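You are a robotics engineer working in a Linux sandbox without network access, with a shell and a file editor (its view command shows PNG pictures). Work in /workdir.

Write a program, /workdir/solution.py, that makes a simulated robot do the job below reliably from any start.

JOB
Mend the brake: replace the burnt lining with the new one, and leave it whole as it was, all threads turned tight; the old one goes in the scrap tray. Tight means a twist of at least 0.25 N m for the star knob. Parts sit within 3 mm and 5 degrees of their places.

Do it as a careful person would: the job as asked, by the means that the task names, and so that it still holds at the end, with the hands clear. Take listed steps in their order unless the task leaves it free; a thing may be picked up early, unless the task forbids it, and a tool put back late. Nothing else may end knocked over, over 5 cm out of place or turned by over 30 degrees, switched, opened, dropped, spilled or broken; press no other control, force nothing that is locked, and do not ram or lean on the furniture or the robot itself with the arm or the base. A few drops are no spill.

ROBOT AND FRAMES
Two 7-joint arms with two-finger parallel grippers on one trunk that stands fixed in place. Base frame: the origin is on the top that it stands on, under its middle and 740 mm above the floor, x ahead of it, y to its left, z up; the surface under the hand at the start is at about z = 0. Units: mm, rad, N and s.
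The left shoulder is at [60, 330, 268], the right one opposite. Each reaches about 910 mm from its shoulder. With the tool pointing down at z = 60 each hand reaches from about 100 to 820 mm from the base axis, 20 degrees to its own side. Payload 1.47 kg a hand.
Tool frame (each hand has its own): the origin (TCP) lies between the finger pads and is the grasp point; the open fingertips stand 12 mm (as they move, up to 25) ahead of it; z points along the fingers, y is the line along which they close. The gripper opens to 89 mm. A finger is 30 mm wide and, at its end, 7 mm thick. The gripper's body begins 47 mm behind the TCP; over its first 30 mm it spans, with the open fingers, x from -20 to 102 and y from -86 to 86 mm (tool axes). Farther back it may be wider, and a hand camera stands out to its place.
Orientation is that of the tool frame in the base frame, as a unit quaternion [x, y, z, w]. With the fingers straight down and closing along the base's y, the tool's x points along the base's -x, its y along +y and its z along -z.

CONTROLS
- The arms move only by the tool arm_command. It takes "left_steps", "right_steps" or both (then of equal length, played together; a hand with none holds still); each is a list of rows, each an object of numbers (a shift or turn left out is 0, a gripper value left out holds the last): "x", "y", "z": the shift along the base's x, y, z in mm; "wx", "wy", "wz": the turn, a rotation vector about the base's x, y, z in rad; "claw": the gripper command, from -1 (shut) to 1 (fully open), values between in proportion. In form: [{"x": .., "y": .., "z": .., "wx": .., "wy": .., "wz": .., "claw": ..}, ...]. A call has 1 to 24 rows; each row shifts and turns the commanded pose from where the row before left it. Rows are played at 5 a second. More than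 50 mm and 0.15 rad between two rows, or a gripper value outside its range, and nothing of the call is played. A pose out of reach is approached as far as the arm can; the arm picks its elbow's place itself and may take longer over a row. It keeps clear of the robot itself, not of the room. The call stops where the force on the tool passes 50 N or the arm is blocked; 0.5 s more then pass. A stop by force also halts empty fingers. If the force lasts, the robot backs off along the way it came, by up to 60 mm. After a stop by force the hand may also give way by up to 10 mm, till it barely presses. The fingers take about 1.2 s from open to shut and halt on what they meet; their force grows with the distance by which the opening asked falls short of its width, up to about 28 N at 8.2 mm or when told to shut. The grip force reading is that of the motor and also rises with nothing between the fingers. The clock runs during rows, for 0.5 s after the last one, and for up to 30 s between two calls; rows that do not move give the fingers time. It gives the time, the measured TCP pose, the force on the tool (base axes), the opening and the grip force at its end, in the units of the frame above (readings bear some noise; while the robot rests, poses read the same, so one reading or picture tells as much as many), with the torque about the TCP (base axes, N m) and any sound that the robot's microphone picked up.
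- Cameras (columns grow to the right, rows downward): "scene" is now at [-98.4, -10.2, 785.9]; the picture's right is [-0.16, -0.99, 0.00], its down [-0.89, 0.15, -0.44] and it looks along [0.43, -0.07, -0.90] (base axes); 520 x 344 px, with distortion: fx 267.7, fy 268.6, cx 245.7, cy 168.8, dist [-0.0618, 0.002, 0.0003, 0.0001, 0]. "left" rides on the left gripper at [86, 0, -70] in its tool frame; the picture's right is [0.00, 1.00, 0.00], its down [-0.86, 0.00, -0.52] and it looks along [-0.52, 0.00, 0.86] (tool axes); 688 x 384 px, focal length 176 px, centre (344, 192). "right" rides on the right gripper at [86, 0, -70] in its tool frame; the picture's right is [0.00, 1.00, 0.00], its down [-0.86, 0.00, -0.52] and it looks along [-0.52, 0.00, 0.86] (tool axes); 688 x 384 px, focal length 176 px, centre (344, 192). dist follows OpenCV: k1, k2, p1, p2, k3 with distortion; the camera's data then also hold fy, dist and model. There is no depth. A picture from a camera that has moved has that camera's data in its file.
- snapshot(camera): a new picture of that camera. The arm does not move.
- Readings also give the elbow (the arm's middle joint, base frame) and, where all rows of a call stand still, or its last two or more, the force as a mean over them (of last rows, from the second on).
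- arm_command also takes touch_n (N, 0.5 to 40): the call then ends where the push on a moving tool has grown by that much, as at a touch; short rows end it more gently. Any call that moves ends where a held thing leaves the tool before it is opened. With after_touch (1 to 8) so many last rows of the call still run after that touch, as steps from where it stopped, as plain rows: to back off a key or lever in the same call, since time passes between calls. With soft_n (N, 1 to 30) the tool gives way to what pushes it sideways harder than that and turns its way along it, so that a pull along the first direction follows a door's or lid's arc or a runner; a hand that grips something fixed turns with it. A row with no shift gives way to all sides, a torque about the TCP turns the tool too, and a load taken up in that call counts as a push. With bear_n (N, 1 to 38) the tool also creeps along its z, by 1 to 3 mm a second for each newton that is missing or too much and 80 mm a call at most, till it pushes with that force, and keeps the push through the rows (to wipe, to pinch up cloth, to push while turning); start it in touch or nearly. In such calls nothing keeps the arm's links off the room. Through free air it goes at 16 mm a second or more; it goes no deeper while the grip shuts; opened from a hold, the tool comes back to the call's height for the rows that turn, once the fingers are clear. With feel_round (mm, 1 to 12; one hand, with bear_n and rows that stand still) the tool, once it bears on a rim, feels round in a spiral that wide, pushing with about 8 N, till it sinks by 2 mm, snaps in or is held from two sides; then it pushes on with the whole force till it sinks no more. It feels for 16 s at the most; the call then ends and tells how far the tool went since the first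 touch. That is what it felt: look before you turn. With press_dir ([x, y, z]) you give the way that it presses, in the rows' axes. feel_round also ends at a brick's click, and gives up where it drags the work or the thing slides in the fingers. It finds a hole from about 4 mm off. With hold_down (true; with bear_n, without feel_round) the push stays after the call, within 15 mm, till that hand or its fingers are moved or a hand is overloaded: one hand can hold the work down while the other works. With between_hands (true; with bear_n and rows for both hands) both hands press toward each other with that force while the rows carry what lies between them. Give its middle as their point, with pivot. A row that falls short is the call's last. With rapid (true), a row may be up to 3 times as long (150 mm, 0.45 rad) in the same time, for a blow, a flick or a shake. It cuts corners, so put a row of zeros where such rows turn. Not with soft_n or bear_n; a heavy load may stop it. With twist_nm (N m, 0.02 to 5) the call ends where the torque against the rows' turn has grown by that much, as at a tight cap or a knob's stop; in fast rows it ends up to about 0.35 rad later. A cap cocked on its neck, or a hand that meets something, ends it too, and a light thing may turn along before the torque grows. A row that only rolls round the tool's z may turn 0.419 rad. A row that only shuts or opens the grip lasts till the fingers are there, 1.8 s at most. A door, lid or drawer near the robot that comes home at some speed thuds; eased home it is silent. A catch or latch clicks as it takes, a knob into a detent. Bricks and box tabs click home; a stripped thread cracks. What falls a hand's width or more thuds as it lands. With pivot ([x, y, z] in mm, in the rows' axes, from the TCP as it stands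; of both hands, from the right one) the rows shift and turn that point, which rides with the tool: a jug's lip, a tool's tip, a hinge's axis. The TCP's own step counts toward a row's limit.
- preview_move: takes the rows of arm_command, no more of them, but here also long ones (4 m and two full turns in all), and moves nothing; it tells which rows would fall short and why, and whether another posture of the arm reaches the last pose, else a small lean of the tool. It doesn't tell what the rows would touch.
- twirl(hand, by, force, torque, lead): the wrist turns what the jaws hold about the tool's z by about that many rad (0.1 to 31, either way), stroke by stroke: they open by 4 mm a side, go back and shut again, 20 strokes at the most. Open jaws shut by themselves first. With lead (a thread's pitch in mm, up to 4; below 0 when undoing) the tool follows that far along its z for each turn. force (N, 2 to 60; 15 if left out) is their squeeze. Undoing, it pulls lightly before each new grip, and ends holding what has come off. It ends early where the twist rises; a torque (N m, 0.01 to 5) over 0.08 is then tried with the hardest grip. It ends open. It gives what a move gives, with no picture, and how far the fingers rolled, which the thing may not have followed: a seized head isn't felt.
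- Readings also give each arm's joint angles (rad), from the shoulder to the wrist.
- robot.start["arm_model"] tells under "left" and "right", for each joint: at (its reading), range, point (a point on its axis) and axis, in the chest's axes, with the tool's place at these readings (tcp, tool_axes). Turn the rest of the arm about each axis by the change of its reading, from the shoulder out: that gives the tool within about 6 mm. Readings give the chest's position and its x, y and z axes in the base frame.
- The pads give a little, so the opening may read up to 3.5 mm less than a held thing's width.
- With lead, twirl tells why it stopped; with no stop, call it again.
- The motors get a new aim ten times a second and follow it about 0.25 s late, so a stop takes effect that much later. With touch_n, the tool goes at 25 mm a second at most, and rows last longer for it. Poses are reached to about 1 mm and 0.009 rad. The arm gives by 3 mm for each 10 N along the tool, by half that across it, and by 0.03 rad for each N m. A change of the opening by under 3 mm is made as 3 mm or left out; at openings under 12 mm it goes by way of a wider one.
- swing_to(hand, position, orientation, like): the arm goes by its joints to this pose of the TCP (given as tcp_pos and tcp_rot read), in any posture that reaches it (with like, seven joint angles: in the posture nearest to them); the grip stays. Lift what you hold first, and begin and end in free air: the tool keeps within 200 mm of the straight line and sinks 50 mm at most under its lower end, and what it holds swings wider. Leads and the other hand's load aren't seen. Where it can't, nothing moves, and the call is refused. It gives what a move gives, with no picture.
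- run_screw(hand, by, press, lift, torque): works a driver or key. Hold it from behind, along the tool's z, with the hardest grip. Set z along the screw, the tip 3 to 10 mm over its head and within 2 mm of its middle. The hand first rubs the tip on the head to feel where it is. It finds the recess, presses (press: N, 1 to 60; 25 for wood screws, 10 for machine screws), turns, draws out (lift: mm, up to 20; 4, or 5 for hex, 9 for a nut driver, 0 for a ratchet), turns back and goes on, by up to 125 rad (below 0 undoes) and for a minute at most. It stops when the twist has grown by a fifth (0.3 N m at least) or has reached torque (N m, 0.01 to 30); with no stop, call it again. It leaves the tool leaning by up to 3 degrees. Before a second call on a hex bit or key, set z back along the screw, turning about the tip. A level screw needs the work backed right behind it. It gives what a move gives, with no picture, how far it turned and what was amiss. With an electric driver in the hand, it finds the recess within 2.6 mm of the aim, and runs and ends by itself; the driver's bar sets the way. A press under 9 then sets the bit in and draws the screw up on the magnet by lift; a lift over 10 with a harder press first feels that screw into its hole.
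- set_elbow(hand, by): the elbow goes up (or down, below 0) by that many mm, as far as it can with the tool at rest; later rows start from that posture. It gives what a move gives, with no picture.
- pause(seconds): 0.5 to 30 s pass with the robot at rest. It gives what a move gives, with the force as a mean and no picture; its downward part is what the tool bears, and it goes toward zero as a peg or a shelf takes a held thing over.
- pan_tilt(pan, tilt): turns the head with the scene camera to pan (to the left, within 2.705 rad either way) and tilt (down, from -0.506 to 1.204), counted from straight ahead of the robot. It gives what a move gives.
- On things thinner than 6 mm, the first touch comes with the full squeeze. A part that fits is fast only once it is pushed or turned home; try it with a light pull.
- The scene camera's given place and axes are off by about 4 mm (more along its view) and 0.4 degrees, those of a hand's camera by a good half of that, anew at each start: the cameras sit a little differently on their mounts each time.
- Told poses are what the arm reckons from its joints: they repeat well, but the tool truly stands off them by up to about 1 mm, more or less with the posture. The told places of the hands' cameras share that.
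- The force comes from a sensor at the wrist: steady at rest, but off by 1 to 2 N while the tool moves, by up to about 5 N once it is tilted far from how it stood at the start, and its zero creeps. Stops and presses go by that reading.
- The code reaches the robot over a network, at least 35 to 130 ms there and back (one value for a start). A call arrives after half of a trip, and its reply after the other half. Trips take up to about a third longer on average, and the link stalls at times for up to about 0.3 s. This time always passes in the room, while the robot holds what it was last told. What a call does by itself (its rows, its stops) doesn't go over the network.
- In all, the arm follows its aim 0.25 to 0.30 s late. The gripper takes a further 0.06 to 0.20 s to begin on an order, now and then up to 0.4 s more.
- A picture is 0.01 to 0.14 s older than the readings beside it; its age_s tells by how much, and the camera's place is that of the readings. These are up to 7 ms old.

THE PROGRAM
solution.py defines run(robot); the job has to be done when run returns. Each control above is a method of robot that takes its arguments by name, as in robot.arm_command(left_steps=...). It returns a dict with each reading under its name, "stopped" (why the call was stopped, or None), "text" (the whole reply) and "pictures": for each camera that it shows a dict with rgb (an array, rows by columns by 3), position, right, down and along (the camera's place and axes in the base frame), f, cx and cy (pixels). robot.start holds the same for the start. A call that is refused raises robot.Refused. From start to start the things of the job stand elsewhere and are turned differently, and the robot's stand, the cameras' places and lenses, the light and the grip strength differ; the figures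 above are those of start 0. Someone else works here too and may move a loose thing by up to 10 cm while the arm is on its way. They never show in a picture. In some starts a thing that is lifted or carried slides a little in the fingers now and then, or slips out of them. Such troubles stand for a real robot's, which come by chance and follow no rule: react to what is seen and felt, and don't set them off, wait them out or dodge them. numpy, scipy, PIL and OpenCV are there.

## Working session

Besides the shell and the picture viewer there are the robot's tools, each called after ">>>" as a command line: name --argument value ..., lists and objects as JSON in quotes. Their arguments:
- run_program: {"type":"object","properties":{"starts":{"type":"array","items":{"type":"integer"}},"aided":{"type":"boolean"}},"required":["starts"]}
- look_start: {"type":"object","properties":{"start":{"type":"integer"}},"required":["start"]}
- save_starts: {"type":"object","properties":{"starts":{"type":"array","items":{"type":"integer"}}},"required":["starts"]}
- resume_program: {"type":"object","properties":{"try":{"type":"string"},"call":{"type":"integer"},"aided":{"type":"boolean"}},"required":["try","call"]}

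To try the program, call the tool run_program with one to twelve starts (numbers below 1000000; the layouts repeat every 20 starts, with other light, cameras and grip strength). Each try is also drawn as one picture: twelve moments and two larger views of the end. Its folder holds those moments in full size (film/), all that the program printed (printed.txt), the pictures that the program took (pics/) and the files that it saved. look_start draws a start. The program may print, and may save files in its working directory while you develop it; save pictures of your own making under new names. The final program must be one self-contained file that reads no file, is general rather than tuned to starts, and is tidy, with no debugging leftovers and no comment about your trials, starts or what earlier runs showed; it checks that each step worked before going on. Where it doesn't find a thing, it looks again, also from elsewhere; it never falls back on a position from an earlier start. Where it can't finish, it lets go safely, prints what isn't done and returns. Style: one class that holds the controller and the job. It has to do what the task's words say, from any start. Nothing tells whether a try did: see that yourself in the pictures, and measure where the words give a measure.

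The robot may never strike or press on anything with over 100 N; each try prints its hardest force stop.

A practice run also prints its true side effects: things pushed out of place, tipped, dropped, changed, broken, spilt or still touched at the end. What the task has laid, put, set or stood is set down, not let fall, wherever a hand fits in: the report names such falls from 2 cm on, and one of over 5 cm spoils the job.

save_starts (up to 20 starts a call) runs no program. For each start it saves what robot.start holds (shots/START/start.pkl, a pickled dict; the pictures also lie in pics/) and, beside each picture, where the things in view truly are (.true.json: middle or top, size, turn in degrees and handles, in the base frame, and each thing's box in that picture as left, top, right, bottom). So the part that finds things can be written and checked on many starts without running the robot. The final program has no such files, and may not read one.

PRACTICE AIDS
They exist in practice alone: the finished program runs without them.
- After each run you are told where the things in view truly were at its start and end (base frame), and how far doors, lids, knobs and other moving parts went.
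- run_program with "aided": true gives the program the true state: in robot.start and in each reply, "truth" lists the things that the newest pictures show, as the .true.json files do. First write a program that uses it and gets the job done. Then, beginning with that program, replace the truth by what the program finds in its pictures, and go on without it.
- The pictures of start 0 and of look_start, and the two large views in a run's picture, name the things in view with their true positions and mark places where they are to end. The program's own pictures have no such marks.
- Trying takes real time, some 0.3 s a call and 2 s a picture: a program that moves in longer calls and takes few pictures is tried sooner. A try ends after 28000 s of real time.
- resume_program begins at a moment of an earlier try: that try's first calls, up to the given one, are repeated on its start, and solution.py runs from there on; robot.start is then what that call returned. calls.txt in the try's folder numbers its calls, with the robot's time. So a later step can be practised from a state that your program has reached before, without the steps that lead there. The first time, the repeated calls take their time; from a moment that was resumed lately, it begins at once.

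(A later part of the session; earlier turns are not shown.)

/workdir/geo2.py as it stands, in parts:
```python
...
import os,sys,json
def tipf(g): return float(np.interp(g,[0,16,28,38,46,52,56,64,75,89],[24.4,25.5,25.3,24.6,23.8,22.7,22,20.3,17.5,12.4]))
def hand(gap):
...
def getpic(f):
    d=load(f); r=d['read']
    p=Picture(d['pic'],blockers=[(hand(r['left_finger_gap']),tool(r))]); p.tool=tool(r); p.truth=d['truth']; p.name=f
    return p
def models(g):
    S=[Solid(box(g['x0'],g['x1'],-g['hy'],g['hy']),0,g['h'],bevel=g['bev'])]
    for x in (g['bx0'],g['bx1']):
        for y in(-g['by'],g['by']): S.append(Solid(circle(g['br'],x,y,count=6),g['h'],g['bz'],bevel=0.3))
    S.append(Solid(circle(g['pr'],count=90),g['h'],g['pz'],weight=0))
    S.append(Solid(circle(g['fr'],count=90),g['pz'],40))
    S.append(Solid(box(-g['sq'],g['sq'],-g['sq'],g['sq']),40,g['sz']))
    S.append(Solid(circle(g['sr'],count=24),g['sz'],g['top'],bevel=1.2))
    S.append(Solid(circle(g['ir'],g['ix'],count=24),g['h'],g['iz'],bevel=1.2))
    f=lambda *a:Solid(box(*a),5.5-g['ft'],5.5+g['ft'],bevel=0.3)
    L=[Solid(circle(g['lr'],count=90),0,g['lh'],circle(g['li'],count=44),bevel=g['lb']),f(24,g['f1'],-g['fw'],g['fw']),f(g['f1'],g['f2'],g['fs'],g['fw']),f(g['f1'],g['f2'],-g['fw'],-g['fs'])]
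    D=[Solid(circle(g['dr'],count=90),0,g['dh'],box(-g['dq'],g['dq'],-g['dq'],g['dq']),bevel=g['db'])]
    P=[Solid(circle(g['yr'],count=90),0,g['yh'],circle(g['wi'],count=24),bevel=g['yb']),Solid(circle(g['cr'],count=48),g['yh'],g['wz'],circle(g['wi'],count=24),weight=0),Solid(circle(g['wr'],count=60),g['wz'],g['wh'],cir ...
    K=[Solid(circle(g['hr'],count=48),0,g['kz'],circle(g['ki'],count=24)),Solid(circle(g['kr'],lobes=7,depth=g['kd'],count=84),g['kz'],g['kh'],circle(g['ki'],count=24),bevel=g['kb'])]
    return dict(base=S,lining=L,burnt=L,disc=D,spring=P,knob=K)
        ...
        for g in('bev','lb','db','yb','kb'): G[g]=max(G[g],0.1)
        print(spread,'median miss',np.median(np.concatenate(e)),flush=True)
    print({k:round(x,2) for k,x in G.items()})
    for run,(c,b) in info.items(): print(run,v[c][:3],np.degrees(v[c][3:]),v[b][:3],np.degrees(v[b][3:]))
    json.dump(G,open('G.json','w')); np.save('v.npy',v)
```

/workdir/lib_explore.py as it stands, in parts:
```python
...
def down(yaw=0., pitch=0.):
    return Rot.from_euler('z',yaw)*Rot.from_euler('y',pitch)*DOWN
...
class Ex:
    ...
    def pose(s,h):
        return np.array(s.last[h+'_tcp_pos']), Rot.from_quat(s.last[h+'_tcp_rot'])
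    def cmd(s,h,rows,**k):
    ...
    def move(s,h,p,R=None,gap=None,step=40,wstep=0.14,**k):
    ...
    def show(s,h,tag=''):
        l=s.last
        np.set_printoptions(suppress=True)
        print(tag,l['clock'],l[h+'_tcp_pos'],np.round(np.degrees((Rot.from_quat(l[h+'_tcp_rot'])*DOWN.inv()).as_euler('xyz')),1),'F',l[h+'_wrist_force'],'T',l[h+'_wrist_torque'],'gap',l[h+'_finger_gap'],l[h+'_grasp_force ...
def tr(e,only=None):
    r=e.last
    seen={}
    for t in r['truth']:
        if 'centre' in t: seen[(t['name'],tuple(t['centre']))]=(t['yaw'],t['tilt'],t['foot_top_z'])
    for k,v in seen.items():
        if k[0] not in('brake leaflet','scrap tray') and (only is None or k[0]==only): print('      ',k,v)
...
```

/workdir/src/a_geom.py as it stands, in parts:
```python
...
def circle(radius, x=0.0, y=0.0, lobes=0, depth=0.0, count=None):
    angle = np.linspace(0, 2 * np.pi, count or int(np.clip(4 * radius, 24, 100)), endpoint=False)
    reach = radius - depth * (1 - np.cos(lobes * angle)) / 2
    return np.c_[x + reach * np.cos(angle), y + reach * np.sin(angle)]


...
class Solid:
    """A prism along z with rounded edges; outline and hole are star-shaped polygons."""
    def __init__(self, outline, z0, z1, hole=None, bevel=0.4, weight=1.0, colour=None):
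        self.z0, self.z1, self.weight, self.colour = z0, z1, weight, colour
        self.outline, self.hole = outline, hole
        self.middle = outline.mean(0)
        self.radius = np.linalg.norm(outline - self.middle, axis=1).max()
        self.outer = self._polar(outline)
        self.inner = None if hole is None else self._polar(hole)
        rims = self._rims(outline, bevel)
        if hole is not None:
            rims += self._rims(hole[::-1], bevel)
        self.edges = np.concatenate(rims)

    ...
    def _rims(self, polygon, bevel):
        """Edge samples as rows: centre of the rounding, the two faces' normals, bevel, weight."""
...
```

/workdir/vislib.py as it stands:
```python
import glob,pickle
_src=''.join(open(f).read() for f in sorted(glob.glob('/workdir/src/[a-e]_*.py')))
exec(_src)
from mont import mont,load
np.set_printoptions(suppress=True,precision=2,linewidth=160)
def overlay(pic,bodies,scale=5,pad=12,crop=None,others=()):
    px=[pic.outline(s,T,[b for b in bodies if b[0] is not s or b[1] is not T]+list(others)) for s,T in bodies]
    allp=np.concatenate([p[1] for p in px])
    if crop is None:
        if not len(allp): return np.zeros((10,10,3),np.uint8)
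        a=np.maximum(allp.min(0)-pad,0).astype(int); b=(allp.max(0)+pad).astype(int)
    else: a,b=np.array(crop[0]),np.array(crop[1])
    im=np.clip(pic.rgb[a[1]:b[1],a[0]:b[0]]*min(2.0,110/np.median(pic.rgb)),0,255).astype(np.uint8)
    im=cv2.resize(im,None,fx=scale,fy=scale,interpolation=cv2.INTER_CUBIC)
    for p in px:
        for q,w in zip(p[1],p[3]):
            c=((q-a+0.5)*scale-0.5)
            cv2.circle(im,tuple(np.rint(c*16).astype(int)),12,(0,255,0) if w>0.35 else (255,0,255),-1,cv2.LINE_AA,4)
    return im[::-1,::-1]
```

View /workdir/tmp/a.png

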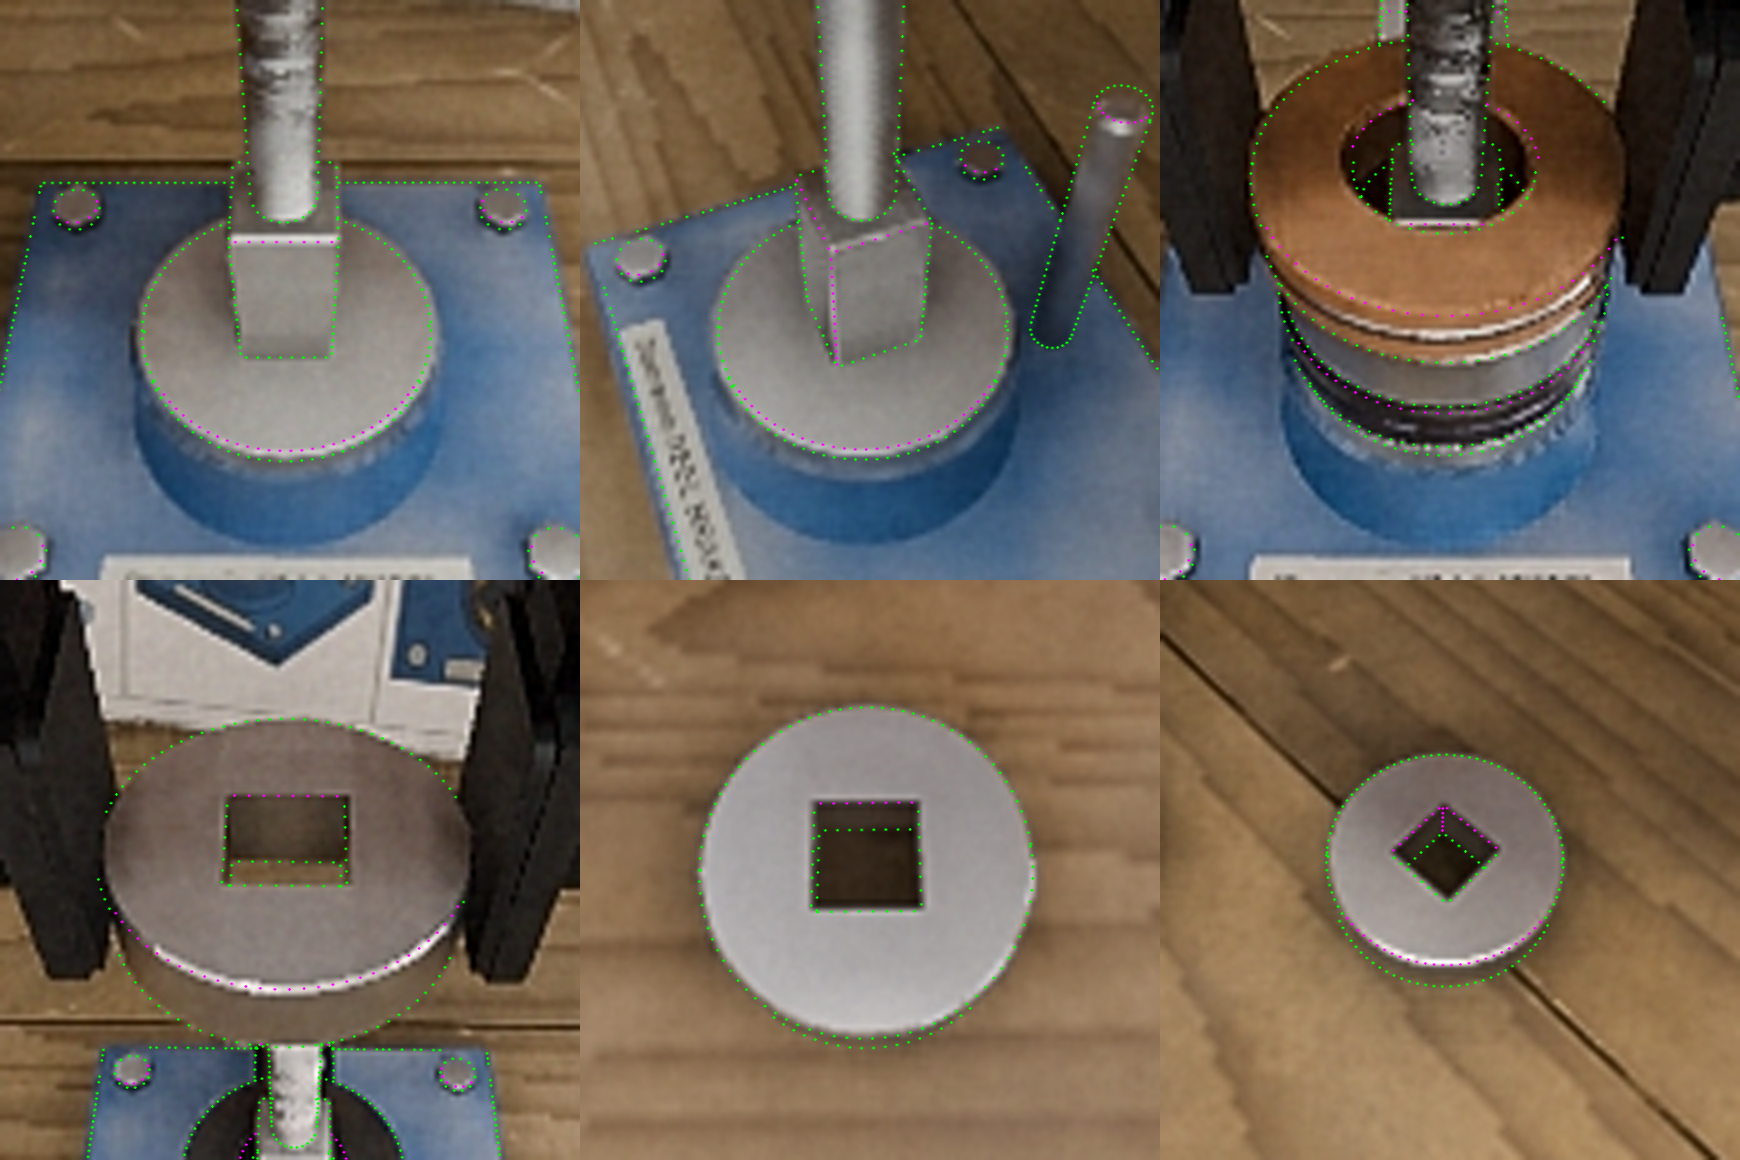

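```bash
cd /workdir; awk '$2>186 && $2<194' runs/008_start1/calls.txt; awk '$2>163 && $2<171' runs/008_start1/calls.txt; cat lib_explore.py > solution.py; cat >> solution.py <<'EOF'

def run(robot):
    e=Ex(robot); h='left'
    e.cmd(h,[{}]); e.show(h,'start')
    A=np.array([310,50.]); z0=76
    for dx,dy,dw in [(0,0,0),(0.7,0,0),(1.4,0,0),(2.1,0,0),(-.7,0,0),(-1.4,0,0),(-2.1,0,0),(0,.7,0),(0,1.4,0),(0,2.1,0),(0,-1.4,0),(0,0,2),(0,0,4),(0,0,7),(1,1,0)]:
        e.move(h,[*e.aim[h][0][:2],z0+27],step=4,touch_n=15)
        e.move(h,[A[0]+dx,A[1]+dy,z0+25],down(np.radians(dw)))
        p=e.pose(h)[0]
        e.move(h,[A[0]+dx,A[1]+dy,z0+8],step=1.2,touch_n=6)
        e.show(h,f'{dx,dy,dw} {np.round(p[:2]-A,1)}'); tr(e,'brake disc')
        if not e.last['stopped']:
            e.move(h,[*A,z0+8],down())
EOF
```

```text
129 186.6 s arm_command
130 188.6 s arm_command
131 188.7 s snapshot
132 192.9 s arm_command
133 193.0 s snapshot
110 163.8 s arm_command
111 165.8 s arm_command
112 165.9 s snapshot
113 169.8 s arm_command
114 169.8 s snapshot
```

>>> resume_program --try "runs/008_start1" --call 130 --aided true

```text
start 1: the program ran to its end; ended at 275 s after 52 calls; force stops 0; side effects: rb rotor is still touched; picture: runs/009_start1/film.png
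truly, at the start (base frame, mm): lining middle [279.0, 207.0, 6.0], turned 61.0 degrees; brake disc middle [310.0, 50.0, 58.0], turned -90.0 degrees; lining middle [322.0, 50.0, 69.0], turned -90.0 degrees; spring plate middle [310.0, 50.0, 91.0], turned -90.0 degrees; star knob middle [310.0, 50.0, 119.0], turned -90.0 degrees; burnt lining middle [322.0, 50.0, 46.0], turned -90.0 degrees; scrap top [454.0, -218.0, 4.0], turned -73.0 degrees; scrap tray middle [454.0, -218.0, 13.0], turned -73.0 degrees; brake leaflet middle [642.0, 112.0, 133.0], turned -104.0 degrees
truly, at the end (base frame, mm): lining middle [279.0, 207.0, 6.0], turned 61.0 degrees; brake disc middle [311.0, 52.0, 76.0], turned -90.0 degrees; lining middle [372.0, 279.0, 6.0], turned -91.0 degrees; spring plate middle [390.0, 181.0, 16.0], turned -90.0 degrees; star knob middle [300.0, -99.0, 12.0], turned 100.0 degrees; burnt lining middle [322.0, 50.0, 46.0], turned -90.0 degrees; scrap top [454.0, -218.0, 4.0], turned -73.0 degrees; scrap tray middle [454.0, -218.0, 13.0], turned -73.0 degrees; brake leaflet middle [642.0, 112.0, 133.0], turned -104.0 degrees
 t
(0, 0.7, 0) [1.  0.6] 239.4 [310.7, 49.8, 93.6] [ 0.1  0.1 -0.1] F [-0.2, -0.9, -1.8] T [-0.03, -0.01, -0.01] gap 49.9 27.2
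       ('brake disc', (311.0, 50.0, 75.0)) (-90.0, 2, [67.0, 83.0])
   stopped: stopped in row 10 (left hand): the force on the tool changed by as much as was asked; the commanded pose now lies on the row's line, as far along as t
(0, 1.4, 0) [0.6 3. ] 244.1 [310.9, 51.3, 94.8] [-0.3 -0.  -0.2] F [-0.4, -1.7, -0.9] T [-0.11, -0.01, -0.02] gap 49.9 27.3
       ('brake disc', (311.0, 52.0, 76.0)) (-90.0, 2, [69.0, 83.0])
   stopped: stopped in row 9 (left hand): the force on the tool changed by as much as was asked; the commanded pose now lies on the row's line, as far along as th
(0, 2.1, 0) [-0.7  2.9] 248.6 [309.6, 51.9, 95.8] [ 0.2 -0.   0.2] F [-0.1, -1.9, -0.1] T [-0.07, 0.03, -0.02] gap 49.9 27.0
       ('brake disc', (310.0, 53.0, 77.0)) (-90.0, 2, [70.0, 85.0])
(0, -1.4, 0) [-0.6 -0.3] 254.1 [309.6, 49.7, 84.0] [ 0.3  0.  -0.2] F [0.0, -0.1, -1.4] T [-0.04, -0.02, 0.0] gap 49.9 26.9
       ('brake disc', (310.0, 50.0, 65.0)) (-90.0, 2, [58.0, 73.0])
   stopped: stopped in row 11 (left hand): the force on the tool changed by as much as was asked; the commanded pose now lies on the row's line, as far along as t
(0, 0, 2) [-0.1  1.3] 260.2 [309.9, 49.7, 93.2] [-0.2 -0.1  1.7] F [0.7, -4.2, -2.7] T [-0.08, 0.0, -0.04] gap 49.9 27.3
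       ('brake disc', (310.0, 50.0, 74.0)) (-88.0, 2, [67.0, 82.0])
   stopped: stopped in row 11 (left hand): the force on the tool changed by as much as was asked; the commanded pose now lies on the row's line, as far along as t
(0, 0, 4) [0.2 1.3] 265.0 [309.9, 50.5, 94.6] [ 0.1 -0.2  4.1] F [0.8, -1.7, -0.7] T [-0.04, -0.03, -0.01] gap 49.9 27.3
       ('brake disc', (310.0, 51.0, 76.0)) (-86.0, 2, [68.0, 84.0])
   stopped: stopped in row 11 (left hand): the force on the tool changed by as much as was asked; the commanded pose now lies on the row's line, as far along as t
(0, 0, 7) [0.2 1.2] 269.9 [310.1, 49.6, 94.6] [0.4 0.3 6.9] F [-0.4, -2.3, -0.5] T [-0.04, 0.0, -0.04] gap 49.9 27.0
       ('brake disc', (310.0, 50.0, 76.0)) (-83.0, 3, [68.0, 84.0])
   stopped: stopped in row 10 (left hand): the force on the tool changed by as much as was asked; the commanded pose now lies on the row's line, as far along as t
(1, 1, 0) [1.  2.5] 274.5 [310.9, 51.6, 95.1] [-0.5  0.   0.1] F [0.4, -1.5, -1.0] T [-0.08, 0.0, -0.02] gap 49.9 27.2
       ('brake disc', (311.0, 52.0, 76.0)) (-90.0, 3, [68.0, 84.0])
```

```bash
cd /workdir; cat runs/009_start1/printed.txt | cut -c1-170
```

```text
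start 189.4 [310.0, 49.9, 76.2] [-0.3 -0.1 -0.2] F [-0.9, -2.3, 2.2] T [0.01, 0.01, 0.01] gap 49.9 27.7
(0, 0, 0) [-0.3  0.4] 196.0 [309.8, 49.9, 84.2] [ 0.1  0.  -0.1] F [-0.2, -2.9, -0.6] T [-0.09, -0.03, -0.01] gap 49.9 27.7
       ('brake disc', (310.0, 50.0, 66.0)) (-90.0, 0, [59.0, 72.0])
(0.7, 0, 0) [0.  0.8] 202.9 [310.2, 49.8, 84.7] [ 0.1  0.  -0.1] F [-0.3, -3.0, -0.8] T [-0.08, -0.02, -0.01] gap 49.9 27.8
       ('brake disc', (310.0, 50.0, 66.0)) (-90.0, 0, [59.0, 73.0])
   stopped: stopped in row 10 (left hand): the force on the tool changed by as much as was asked; the commanded pose now lies on the row's line, as far along as t
(1.4, 0, 0) [1.4 0.5] 208.9 [311.0, 50.4, 94.1] [ 0.3  0.  -0.1] F [-0.1, -0.3, -0.7] T [-0.02, 0.03, -0.01] gap 49.9 27.2
       ('brake disc', (311.0, 51.0, 75.0)) (-90.0, 1, [69.0, 82.0])
   stopped: stopped in row 10 (left hand): the force on the tool changed by as much as was asked; the commanded pose now lies on the row's line, as far along as t
(2.1, 0, 0) [2.  0.6] 213.5 [311.2, 50.1, 94.2] [-0.2  0.   0.5] F [-0.1, -0.3, -1.7] T [0.05, 0.0, 0.0] gap 49.9 27.6
       ('brake disc', (311.0, 51.0, 76.0)) (-90.0, 2, [68.0, 83.0])
(-0.7, 0, 0) [0.2 0.2] 219.2 [309.8, 49.7, 83.9] [ 0.2  0.  -0.1] F [0.1, -1.5, -1.8] T [-0.03, -0.01, 0.0] gap 49.9 26.6
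       ('brake disc', (310.0, 50.0, 65.0)) (-90.0, 2, [58.0, 73.0])
(-1.4, 0, 0) [-1.   0.5] 226.1 [309.6, 49.8, 86.0] [ 0.1  0.  -0.1] F [-0.4, -2.9, -1.4] T [-0.06, -0.05, 0.0] gap 49.9 26.8
       ('brake disc', (310.0, 50.0, 67.0)) (-90.0, 2, [60.0, 75.0])
(-2.1, 0, 0) [-1.6  0.5] 233.1 [309.4, 49.9, 86.6] [ 0.  -0.1 -0.1] F [2.2, -1.9, -0.9] T [-0.01, -0.08, -0.01] gap 49.9 27.1
       ('brake disc', (310.0, 50.0, 68.0)) (-90.0, 1, [61.0, 75.0])
   stopped: stopped in row 13 (left hand): the force on the tool changed by as much as was asked; the commanded pose now lies on the row's line, as far along as t
(0, 0.7, 0) [1.  0.6] 239.4 [310.7, 49.8, 93.6] [ 0.1  0.1 -0.1] F [-0.2, -0.9, -1.8] T [-0.03, -0.01, -0.01] gap 49.9 27.2
       ('brake disc', (311.0, 50.0, 75.0)) (-90.0, 2, [67.0, 83.0])
   stopped: stopped in row 10 (left hand): the force on the tool changed by as much as was asked; the commanded pose now lies on the row's line, as far along as t
(0, 1.4, 0) [0.6 3. ] 244.1 [310.9, 51.3, 94.8] [-0.3 -0.  -0.2] F [-0.4, -1.7, -0.9] T [-0.11, -0.01, -0.02] gap 49.9 27.3
       ('brake disc', (311.0, 52.0, 76.0)) (-90.0, 2, [69.0, 83.0])
   stopped: stopped in row 9 (left hand): the force on the tool changed by as much as was asked; the commanded pose now lies on the row's line, as far along as th
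(0, 2.1, 0) [-0.7  2.9] 248.6 [309.6, 51.9, 95.8] [ 0.2 -0.   0.2] F [-0.1, -1.9, -0.1] T [-0.07, 0.03, -0.02] gap 49.9 27.0
       ('brake disc', (310.0, 53.0, 77.0)) (-90.0, 2, [70.0, 85.0])
(0, -1.4, 0) [-0.6 -0.3] 254.1 [309.6, 49.7, 84.0] [ 0.3  0.  -0.2] F [0.0, -0.1, -1.4] T [-0.04, -0.02, 0.0] gap 49.9 26.9
       ('brake disc', (310.0, 50.0, 65.0)) (-90.0, 2, [58.0, 73.0])
   stopped: stopped in row 11 (left hand): the force on the tool changed by as much as was asked; the commanded pose now lies on the row's line, as far along as t
(0, 0, 2) [-0.1  1.3] 260.2 [309.9, 49.7, 93.2] [-0.2 -0.1  1.7] F [0.7, -4.2, -2.7] T [-0.08, 0.0, -0.04] gap 49.9 27.3
       ('brake disc', (310.0, 50.0, 74.0)) (-88.0, 2, [67.0, 82.0])
   stopped: stopped in row 11 (left hand): the force on the tool changed by as much as was asked; the commanded pose now lies on the row's line, as far along as t
(0, 0, 4) [0.2 1.3] 265.0 [309.9, 50.5, 94.6] [ 0.1 -0.2  4.1] F [0.8, -1.7, -0.7] T [-0.04, -0.03, -0.01] gap 49.9 27.3
       ('brake disc', (310.0, 51.0, 76.0)) (-86.0, 2, [68.0, 84.0])
   stopped: stopped in row 11 (left hand): the force on the tool changed by as much as was asked; the commanded pose now lies on the row's line, as far along as t
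(0, 0, 7) [0.2 1.2] 269.9 [310.1, 49.6, 94.6] [0.4 0.3 6.9] F [-0.4, -2.3, -0.5] T [-0.04, 0.0, -0.04] gap 49.9 27.0
       ('brake disc', (310.0, 50.0, 76.0)) (-83.0, 3, [68.0, 84.0])
   stopped: stopped in row 10 (left hand): the force on the tool changed by as much as was asked; the commanded pose now lies on the row's line, as far along as t
(1, 1, 0) [1.  2.5] 274.5 [310.9, 51.6, 95.1] [-0.5  0.   0.1] F [0.4, -1.5, -1.0] T [-0.08, 0.0, -0.02] gap 49.9 27.2
       ('brake disc', (311.0, 52.0, 76.0)) (-90.0, 3, [68.0, 84.0])
```

```bash
cd /workdir; python3 - <<'EOF'
s=open('src/a_geom.py').read()
s=s.replace("rims += self._rims(hole[::-1], bevel)","rims += self._rims(hole[::-1], 0.1)")
open('src/a_geom.py','w').write(s)
s=open('geo2.py').read()
s=s.replace("    return p\ndef models","    p.focal=p.focal*FS; p.smooth=cv2.GaussianBlur((p.rgb/np.median(p.rgb))**GAM,(0,0),0.6)*np.median(p.rgb)/GAM\n    return p\ndef models")
s=s.replace("def tipf","GAM=float(os.environ.get('GAM',1)); FS=float(os.environ.get('FS',1)); TAG=os.environ.get('TAG','')\ndef tipf")
s=s.replace("json.dump(G,open('G.json','w')); np.save('v.npy',v)","json.dump(G,open(f'G{TAG}.json','w')); np.save(f'v{TAG}.npy',v)")
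s=s.replace("print(spread,'median miss',np.median(np.concatenate(e)),flush=True)","e=np.concatenate(e); print(TAG,spread,'median miss',np.median(e))")
s=s.replace("Solid(circle(g['fr'],count=90),g['pz'],40)","Solid(circle(g['fr'],count=90),g['pz'],40,bevel=0.8)")
open('geo2.py','w').write(s)
EOF
export OMP_NUM_THREADS=1 OPENBLAS_NUM_THREADS=1
(TAG=a python3 geo2.py "[1.2,1,0.8,0.8]" > tmp/a.txt; TAG=b GAM=2 python3 geo2.py "[1.2,1,0.8,0.8]" >tmp/b.txt )& (TAG=c FS=1.01 python3 geo2.py "[1.2,1,0.8,0.8]" >tmp/c.txt;  TAG=d FS=0.99 python3 geo2.py "[1.2,1,0.8,0.8]" >tmp/d.txt); wait; tail -n 8 tmp/[abcd].txt
```

```text
==> tmp/a.txt <==
a 0.8 median miss 0.2811845250711697
{'x0': -42.28, 'x1': 58.49, 'hy': 58.55, 'h': 12.71, 'bev': 1.5, 'bx0': -33.01, 'bx1': 48.4, 'by': 48.35, 'br': 5.55, 'bz': 15.29, 'pr': 28.0, 'pz': 36, 'fr': 24.69, 'sq': 7.67, 'sz': 70.6, 'sr': 4.8, 'top': 116.02, 'ir': 4.41, 'ix': 41.62, 'iz': 74.32, 'lr': 26, 'lh': 11, 'li': 12.77, 'lb': 1.46, 'ft': 1.38, 'f1': 36.94, 'f2': 49.16, 'fw': 10.02, 'fs': 4.67, 'dr': 25, 'dh': 13, 'dq': 8.27, 'db': 1.06, 'yr': 24, 'yh': 8.05, 'yb': 0.59, 'cr': 13, 'wz': 28.63, 'wr': 15.29, 'wh': 32, 'wi': 6.38, 'hr': 12, 'kz': 9, 'ki': 5.94, 'kr': 23, 'kd': 1.87, 'kh': 24, 'kb': 1.49}
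007_start0 [-2.03 -0.86  4.08] [ 0.35  0.01 -0.03] [0.4  0.1  0.04] [ 0.04 -0.02 -0.01]
008_start1 [-1.94 -1.14  2.15] [-0.05 -0.    0.29] [-0.22 -0.11  0.06] [-0.06 -0.04 -0.02]
008_start5 [-0.97 -1.43  0.3 ] [-0.22 -0.03  0.11] [ 0.25  0.03 -0.07] [-0.04  0.04 -0.02]
008_start6 [-0.24  2.64  0.71] [0.28 0.   0.12] [ 0.99  0.46 -0.28] [-0.02 -0.03 -0.04]
008_start7 [ 1.32 -0.15  2.12] [ 0.17  0.06 -0.  ] [ 0.82  0.26 -0.11] [ 0.01 -0.01  0.02]
008_start13 [-0.31  0.67 -2.9 ] [ 0.15 -0.06 -0.13] [ 0.68 -0.99  0.01] [ 0.01  0.02 -0.03]

==> tmp/b.txt <==
b 0.8 median miss 0.2811919763052302
{'x0': -42.23, 'x1': 58.47, 'hy': 58.49, 'h': 12.43, 'bev': 1.5, 'bx0': -32.98, 'bx1': 48.41, 'by': 48.34, 'br': 5.52, 'bz': 15.15, 'pr': 28.0, 'pz': 36, 'fr': 24.75, 'sq': 7.5, 'sz': 70.68, 'sr': 4.8, 'top': 116.03, 'ir': 4.5, 'ix': 41.58, 'iz': 74.06, 'lr': 26, 'lh': 11, 'li': 12.86, 'lb': 1.43, 'ft': 1.55, 'f1': 36.82, 'f2': 49.18, 'fw': 9.98, 'fs': 4.71, 'dr': 25, 'dh': 13, 'dq': 8.31, 'db': 1.2, 'yr': 24, 'yh': 8.13, 'yb': 0.71, 'cr': 13, 'wz': 28.49, 'wr': 15.29, 'wh': 32, 'wi': 6.47, 'hr': 12, 'kz': 9, 'ki': 6.14, 'kr': 23, 'kd': 1.86, 'kh': 24, 'kb': 1.37}
007_start0 [-1.98 -0.85  4.07] [ 0.34  0.02 -0.08] [0.34 0.14 0.12] [ 0.01 -0.03  0.  ]
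008_start1 [-1.95 -1.    2.21] [-0.02  0.    0.29] [-0.28 -0.14  0.16] [-0.07 -0.03 -0.02]
008_start5 [-0.97 -1.29  0.34] [-0.18 -0.03  0.09] [0.18 0.01 0.04] [-0.06  0.03 -0.02]
008_start6 [-0.2   2.67  0.63] [ 0.28 -0.02  0.13] [ 0.95  0.43 -0.21] [-0.04 -0.04 -0.04]
008_start7 [ 1.35 -0.13  2.14] [ 0.18  0.05 -0.02] [ 0.78  0.25 -0.05] [-0.02 -0.01  0.02]
008_start13 [-0.3   0.75 -2.95] [ 0.15 -0.06 -0.15] [ 0.69 -1.02  0.11] [ 0.    0.02 -0.04]

==> tmp/c.txt <==
c 0.8 median miss 0.28305511643534975
{'x0': -42.11, 'x1': 58.35, 'hy': 58.36, 'h': 12.59, 'bev': 1.5, 'bx0': -32.84, 'bx1': 48.57, 'by': 48.23, 'br': 5.55, 'bz': 15.01, 'pr': 28.0, 'pz': 36, 'fr': 24.56, 'sq': 7.64, 'sz': 70.66, 'sr': 4.8, 'top': 116.22, 'ir': 4.41, 'ix': 41.5, 'iz': 74.16, 'lr': 26, 'lh': 11, 'li': 12.74, 'lb': 1.64, 'ft': 1.19, 'f1': 36.97, 'f2': 49.11, 'fw': 10.01, 'fs': 4.66, 'dr': 25, 'dh': 13, 'dq': 8.25, 'db': 1.19, 'yr': 24, 'yh': 8.03, 'yb': 0.65, 'cr': 13, 'wz': 28.71, 'wr': 15.28, 'wh': 32, 'wi': 6.37, 'hr': 12, 'kz': 9, 'ki': 5.93, 'kr': 23, 'kd': 1.85, 'kh': 24, 'kb': 1.58}
007_start0 [-2.09 -0.62  3.01] [ 0.44  0.02 -0.05] [ 0.44  0.04 -0.01] [ 0.03 -0.03 -0.  ]
008_start1 [-1.99 -0.93  0.99] [0.04 0.02 0.3 ] [-0.24 -0.1   0.05] [-0.05 -0.04 -0.02]
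008_start5 [-1.01 -1.25 -0.86] [-0.13 -0.02  0.1 ] [ 0.22  0.05 -0.11] [-0.03  0.04 -0.01]
008_start6 [-0.24  2.88 -0.45] [0.38 0.01 0.12] [ 0.94  0.46 -0.3 ] [-0.02 -0.02 -0.03]
008_start7 [1.31 0.02 0.93] [ 0.25  0.06 -0.01] [ 0.82  0.28 -0.13] [ 0.01 -0.01  0.02]
008_start13 [-0.3   0.86 -4.11] [ 0.23 -0.06 -0.13] [ 0.66 -0.99 -0.02] [ 0.01  0.03 -0.03]

==> tmp/d.txt <==
d 0.8 median miss 0.2832844957697417
{'x0': -42.44, 'x1': 58.65, 'hy': 58.75, 'h': 12.88, 'bev': 1.5, 'bx0': -33.17, 'bx1': 48.27, 'by': 48.45, 'br': 5.55, 'bz': 15.46, 'pr': 28.0, 'pz': 36, 'fr': 24.81, 'sq': 7.69, 'sz': 70.56, 'sr': 4.79, 'top': 115.84, 'ir': 4.43, 'ix': 41.74, 'iz': 74.44, 'lr': 26, 'lh': 11, 'li': 12.79, 'lb': 1.28, 'ft': 1.59, 'f1': 36.88, 'f2': 49.2, 'fw': 10.03, 'fs': 4.68, 'dr': 25, 'dh': 13, 'dq': 8.29, 'db': 0.93, 'yr': 24, 'yh': 8.08, 'yb': 0.53, 'cr': 13, 'wz': 28.54, 'wr': 15.31, 'wh': 32, 'wi': 6.39, 'hr': 12, 'kz': 9, 'ki': 5.95, 'kr': 23, 'kd': 1.89, 'kh': 24, 'kb': 1.4}
007_start0 [-1.98 -1.13  5.12] [ 0.25  0.01 -0.03] [0.35 0.12 0.12] [ 0.04 -0.01 -0.02]
008_start1 [-1.89 -1.34  3.32] [-0.15 -0.01  0.29] [-0.21 -0.11  0.08] [-0.08 -0.03 -0.01]
008_start5 [-0.92 -1.6   1.47] [-0.3  -0.05  0.11] [ 0.27  0.03 -0.04] [-0.04  0.02 -0.02]
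008_start6 [-0.22  2.44  1.87] [ 0.18 -0.01  0.12] [ 1.02  0.46 -0.24] [-0.02 -0.04 -0.03]
008_start7 [ 1.34 -0.35  3.3 ] [0.08 0.06 0.01] [ 0.81  0.24 -0.08] [-0.01 -0.01  0.02]
008_start13 [-0.33  0.5  -1.69] [ 0.06 -0.05 -0.14] [ 0.7  -0.98  0.04] [ 0.02  0.02 -0.04]
```

```bash
cd /workdir; ls; ls runs; cat src/a_geom.py
```

```text
G.json
Ga.json
Gb.json
Gc.json
Gd.json
ba0.py
geo1.py
geo2.py
geo3.py
lib_explore.py
mont.py
pics
runs
shots
solution.py
src
start0
tmp
v.npy
va.npy
vb.npy
vc.npy
vd.npy
vislib.py
002_start0
003_start0
004_start0
005_start0
006_start0
007_start0
008_start1
008_start13
008_start5
008_start6
008_start7
009_start1
import cv2
import numpy as np
from scipy import ndimage
from scipy.spatial.transform import Rotation

UP = np.array([0.0, 0.0, 1.0])


# ---------------------------------------------------------------- poses (4 x 4, mm and rad)

def rigid(shift=(0, 0, 0), turn=(0, 0, 0)):
    pose = np.eye(4)
    pose[:3, :3] = cv2.Rodrigues(np.array(turn, float))[0]
    pose[:3, 3] = shift
    return pose


def upright(x, y, z=0.0, yaw=0.0):
    return rigid((x, y, z), (0, 0, yaw))


def pointing_down(x, y, z, yaw=0.0):
    """Tool pose with the fingers down; at yaw 0 the hand camera is on the robot's side."""
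    return upright(x, y, z, yaw) @ rigid(turn=(0, np.pi, 0))


def shifted(pose, shift):
    return rigid(shift) @ pose


def inverse(pose):
    return np.linalg.inv(pose)


def apply(pose, points):
    return np.asarray(points, float) @ pose[:3, :3].T + pose[:3, 3]


def turn_of(pose):
    return Rotation.from_matrix(pose[:3, :3]).as_rotvec()


def difference(target, pose):
    """Shift and turn, in base axes, that take pose to target."""
    return target[:3, 3] - pose[:3, 3], turn_of(target @ inverse(pose))


def wrap(angle, period=2 * np.pi):
    return (angle + period / 2) % period - period / 2


def yaw_of(pose):
    """Heading of a part's x axis."""
    return np.arctan2(pose[1, 0], pose[0, 0])


def tool_yaw(pose):
    return np.arctan2(-pose[0, 1], pose[1, 1])


def tilt_of(pose):
    return np.arccos(np.clip(pose[2, 2], -1, 1))


def unit(vectors):
    return vectors / np.maximum(np.linalg.norm(vectors, axis=-1, keepdims=True), 1e-9)


def norm(vector):
    return float(np.linalg.norm(vector))


# ---------------------------------------------------------------- shapes

def circle(radius, x=0.0, y=0.0, lobes=0, depth=0.0, count=None):
    angle = np.linspace(0, 2 * np.pi, count or int(np.clip(4 * radius, 24, 100)), endpoint=False)
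    reach = radius - depth * (1 - np.cos(lobes * angle)) / 2
    return np.c_[x + reach * np.cos(angle), y + reach * np.sin(angle)]


def box(x0, x1, y0, y1):
    return np.array([[x0, y0], [x1, y0], [x1, y1], [x0, y1]], float)


class Solid:
    """A prism along z with rounded edges; outline and hole are star-shaped polygons."""

    def __init__(self, outline, z0, z1, hole=None, bevel=0.4, weight=1.0, colour=None):
        self.z0, self.z1, self.weight, self.colour = z0, z1, weight, colour
        self.outline, self.hole = outline, hole
        self.middle = outline.mean(0)
        self.radius = np.linalg.norm(outline - self.middle, axis=1).max()
        self.outer = self._polar(outline)
        self.inner = None if hole is None else self._polar(hole)
        rims = self._rims(outline, bevel)
        if hole is not None:
            rims += self._rims(hole[::-1], 0.1)
        self.edges = np.concatenate(rims)

    def _polar(self, polygon):
        share = np.linspace(0, 1, 1 + 160 // len(polygon), endpoint=False)[None, :, None]
        points = polygon[:, None] * (1 - share) + np.roll(polygon, -1, 0)[:, None] * share
        points = points.reshape(-1, 2) - self.middle
        return np.interp(np.linspace(-np.pi, np.pi, 361), np.arctan2(points[:, 1], points[:, 0]),
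                         np.linalg.norm(points, axis=1), period=2 * np.pi)

    def _rims(self, polygon, bevel):
        """Edge samples as rows: centre of the rounding, the two faces' normals, bevel, weight."""
        sides = np.roll(polygon, -1, 0) - polygon
        lengths = np.linalg.norm(sides, axis=1)
        normals = np.c_[sides[:, 1], -sides[:, 0], np.zeros(len(sides))] / lengths[:, None]
        counts = np.maximum(1, (lengths / 1.9).astype(int))
        side = np.repeat(np.arange(len(sides)), counts)
        share = np.concatenate([(np.arange(n) + 0.5) / n for n in counts])
        points = polygon[side] + sides[side] * share[:, None]

        def rows(places, first, second):
            first, second = np.broadcast_arrays(first, second, places)[:2]
            return np.c_[places - bevel * (first + second), first, second,
                         np.tile([bevel, self.weight], (len(places), 1))]

        rims = [rows(np.c_[points, np.full(len(points), z)], normals[side], face)
                for z, face in ((self.z1, UP), (self.z0, -UP))]
        if len(polygon) == 4:
            heights = np.arange(self.z0 + 1, self.z1 - 0.9, 2.0)
            rims += [rows(np.c_[np.tile(corner, (len(heights), 1)), heights], normals[i - 1], normals[i])
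                     for i, corner in enumerate(polygon)]
        return rims

    def flanks(self, eye):
        """Edge samples along the two outlines of a round solid, as seen from eye."""
        heights = np.arange(self.z0 + 1.5, self.z1 - 1.4, 2.0)
        sight = eye[:2] - self.middle
        if len(self.outline) == 4 or np.ptp(self.outer) > 0.3 or not len(heights) or norm(sight) < 1.2 * self.radius:
            return np.zeros((0, 11))
        front = np.r_[unit(sight), 0]
        centres = np.c_[np.tile(self.middle, (len(heights), 1)), heights]
        return np.concatenate([
            np.c_[centres, np.tile(np.r_[unit(across + 3 * front), unit(across - 3 * front), self.radius, self.weight],
                                   (len(heights), 1))]
            for across in (np.cross(UP, front), np.cross(front, UP))])

    def holds(self, points, skin=0.0):
        """Whether points lie within the outline, and not in the hole, by more than skin."""
        flat = points[..., :2] - self.middle
        sector = np.rint(np.degrees(np.arctan2(flat[..., 1], flat[..., 0])) + 180).astype(int)
        reach = np.hypot(flat[..., 0], flat[..., 1])
        inside = reach < self.outer[sector] - skin
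        return inside if self.inner is None else inside & (reach > self.inner[sector] + skin)

    def hides(self, points, eye, skin=0.5):
        """Whether the solid lies between each point and the eye."""
        rays = eye - points
        rise = np.where(np.abs(rays[:, 2]) < 1e-6, 1e-6, rays[:, 2])
        slab = np.sort([(self.z0 + skin - points[:, 2]) / rise, (self.z1 - skin - points[:, 2]) / rise], axis=0)
        flat, run = points[:, :2] - self.middle, np.maximum((rays[:, :2] ** 2).sum(1), 1e-9)
        nearest = -(flat * rays[:, :2]).sum(1) / run
        half = np.sqrt(np.maximum(nearest ** 2 - ((flat ** 2).sum(1) - self.radius ** 2) / run, 0))
        first = np.maximum(np.maximum(slab[0], nearest - half), 0)
        last = np.minimum(np.minimum(slab[1], nearest + half), 1)
        hidden = last > first
        if hidden.any():
            along = np.linspace(first[hidden], last[hidden], 14)[..., None]
            hidden[hidden] = self.holds(points[hidden] + along * rays[hidden], skin).any(0)
        return hidden


def hidden_by(bodies, points, eye):
    """Which points are hidden from eye by bodies, given as (solids, pose)."""
    hidden = np.zeros(len(points), bool)
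    for solids, pose in bodies:
        back = inverse(pose)
        own_points, own_eye = apply(back, points), apply(back, eye)
        for solid in solids:
            hidden |= solid.hides(own_points, own_eye)
    return hidden


def visible_edges(solids, pose, eye, others=()):
    """Points, tangents and weights of the edges that eye sees, in the body's own frame."""
    own_eye = apply(inverse(pose), eye)
    shown = [solid for solid in solids if solid.weight]
    rows = np.concatenate([solid.edges for solid in shown] + [solid.flanks(own_eye) for solid in shown])
    centre, first, second, bevel, weight = rows[:, :3], rows[:, 3:6], rows[:, 6:9], rows[:, 9:10], rows[:, 10]
    sight = unit(own_eye - centre)
    facing = np.stack([(first * sight).sum(1), (second * sight).sum(1)])
    outline = facing.min(0) < 0.15
    tangent, between = unit(np.cross(first, second)), unit(first + second)
    grazing = unit(np.cross(tangent, sight))
    grazing *= np.sign((grazing * between).sum(1))[:, None]
    points = centre + bevel * np.where(outline[:, None], grazing, between)
    keep = facing.max(0) > 0.05
    points, tangent, weight = points[keep], tangent[keep], np.where(outline, weight, 0.3 * weight)[keep]
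    seen = ~hidden_by([(solids, pose), *others], apply(pose, points), eye)
    return points[seen], tangent[seen], weight[seen]
```

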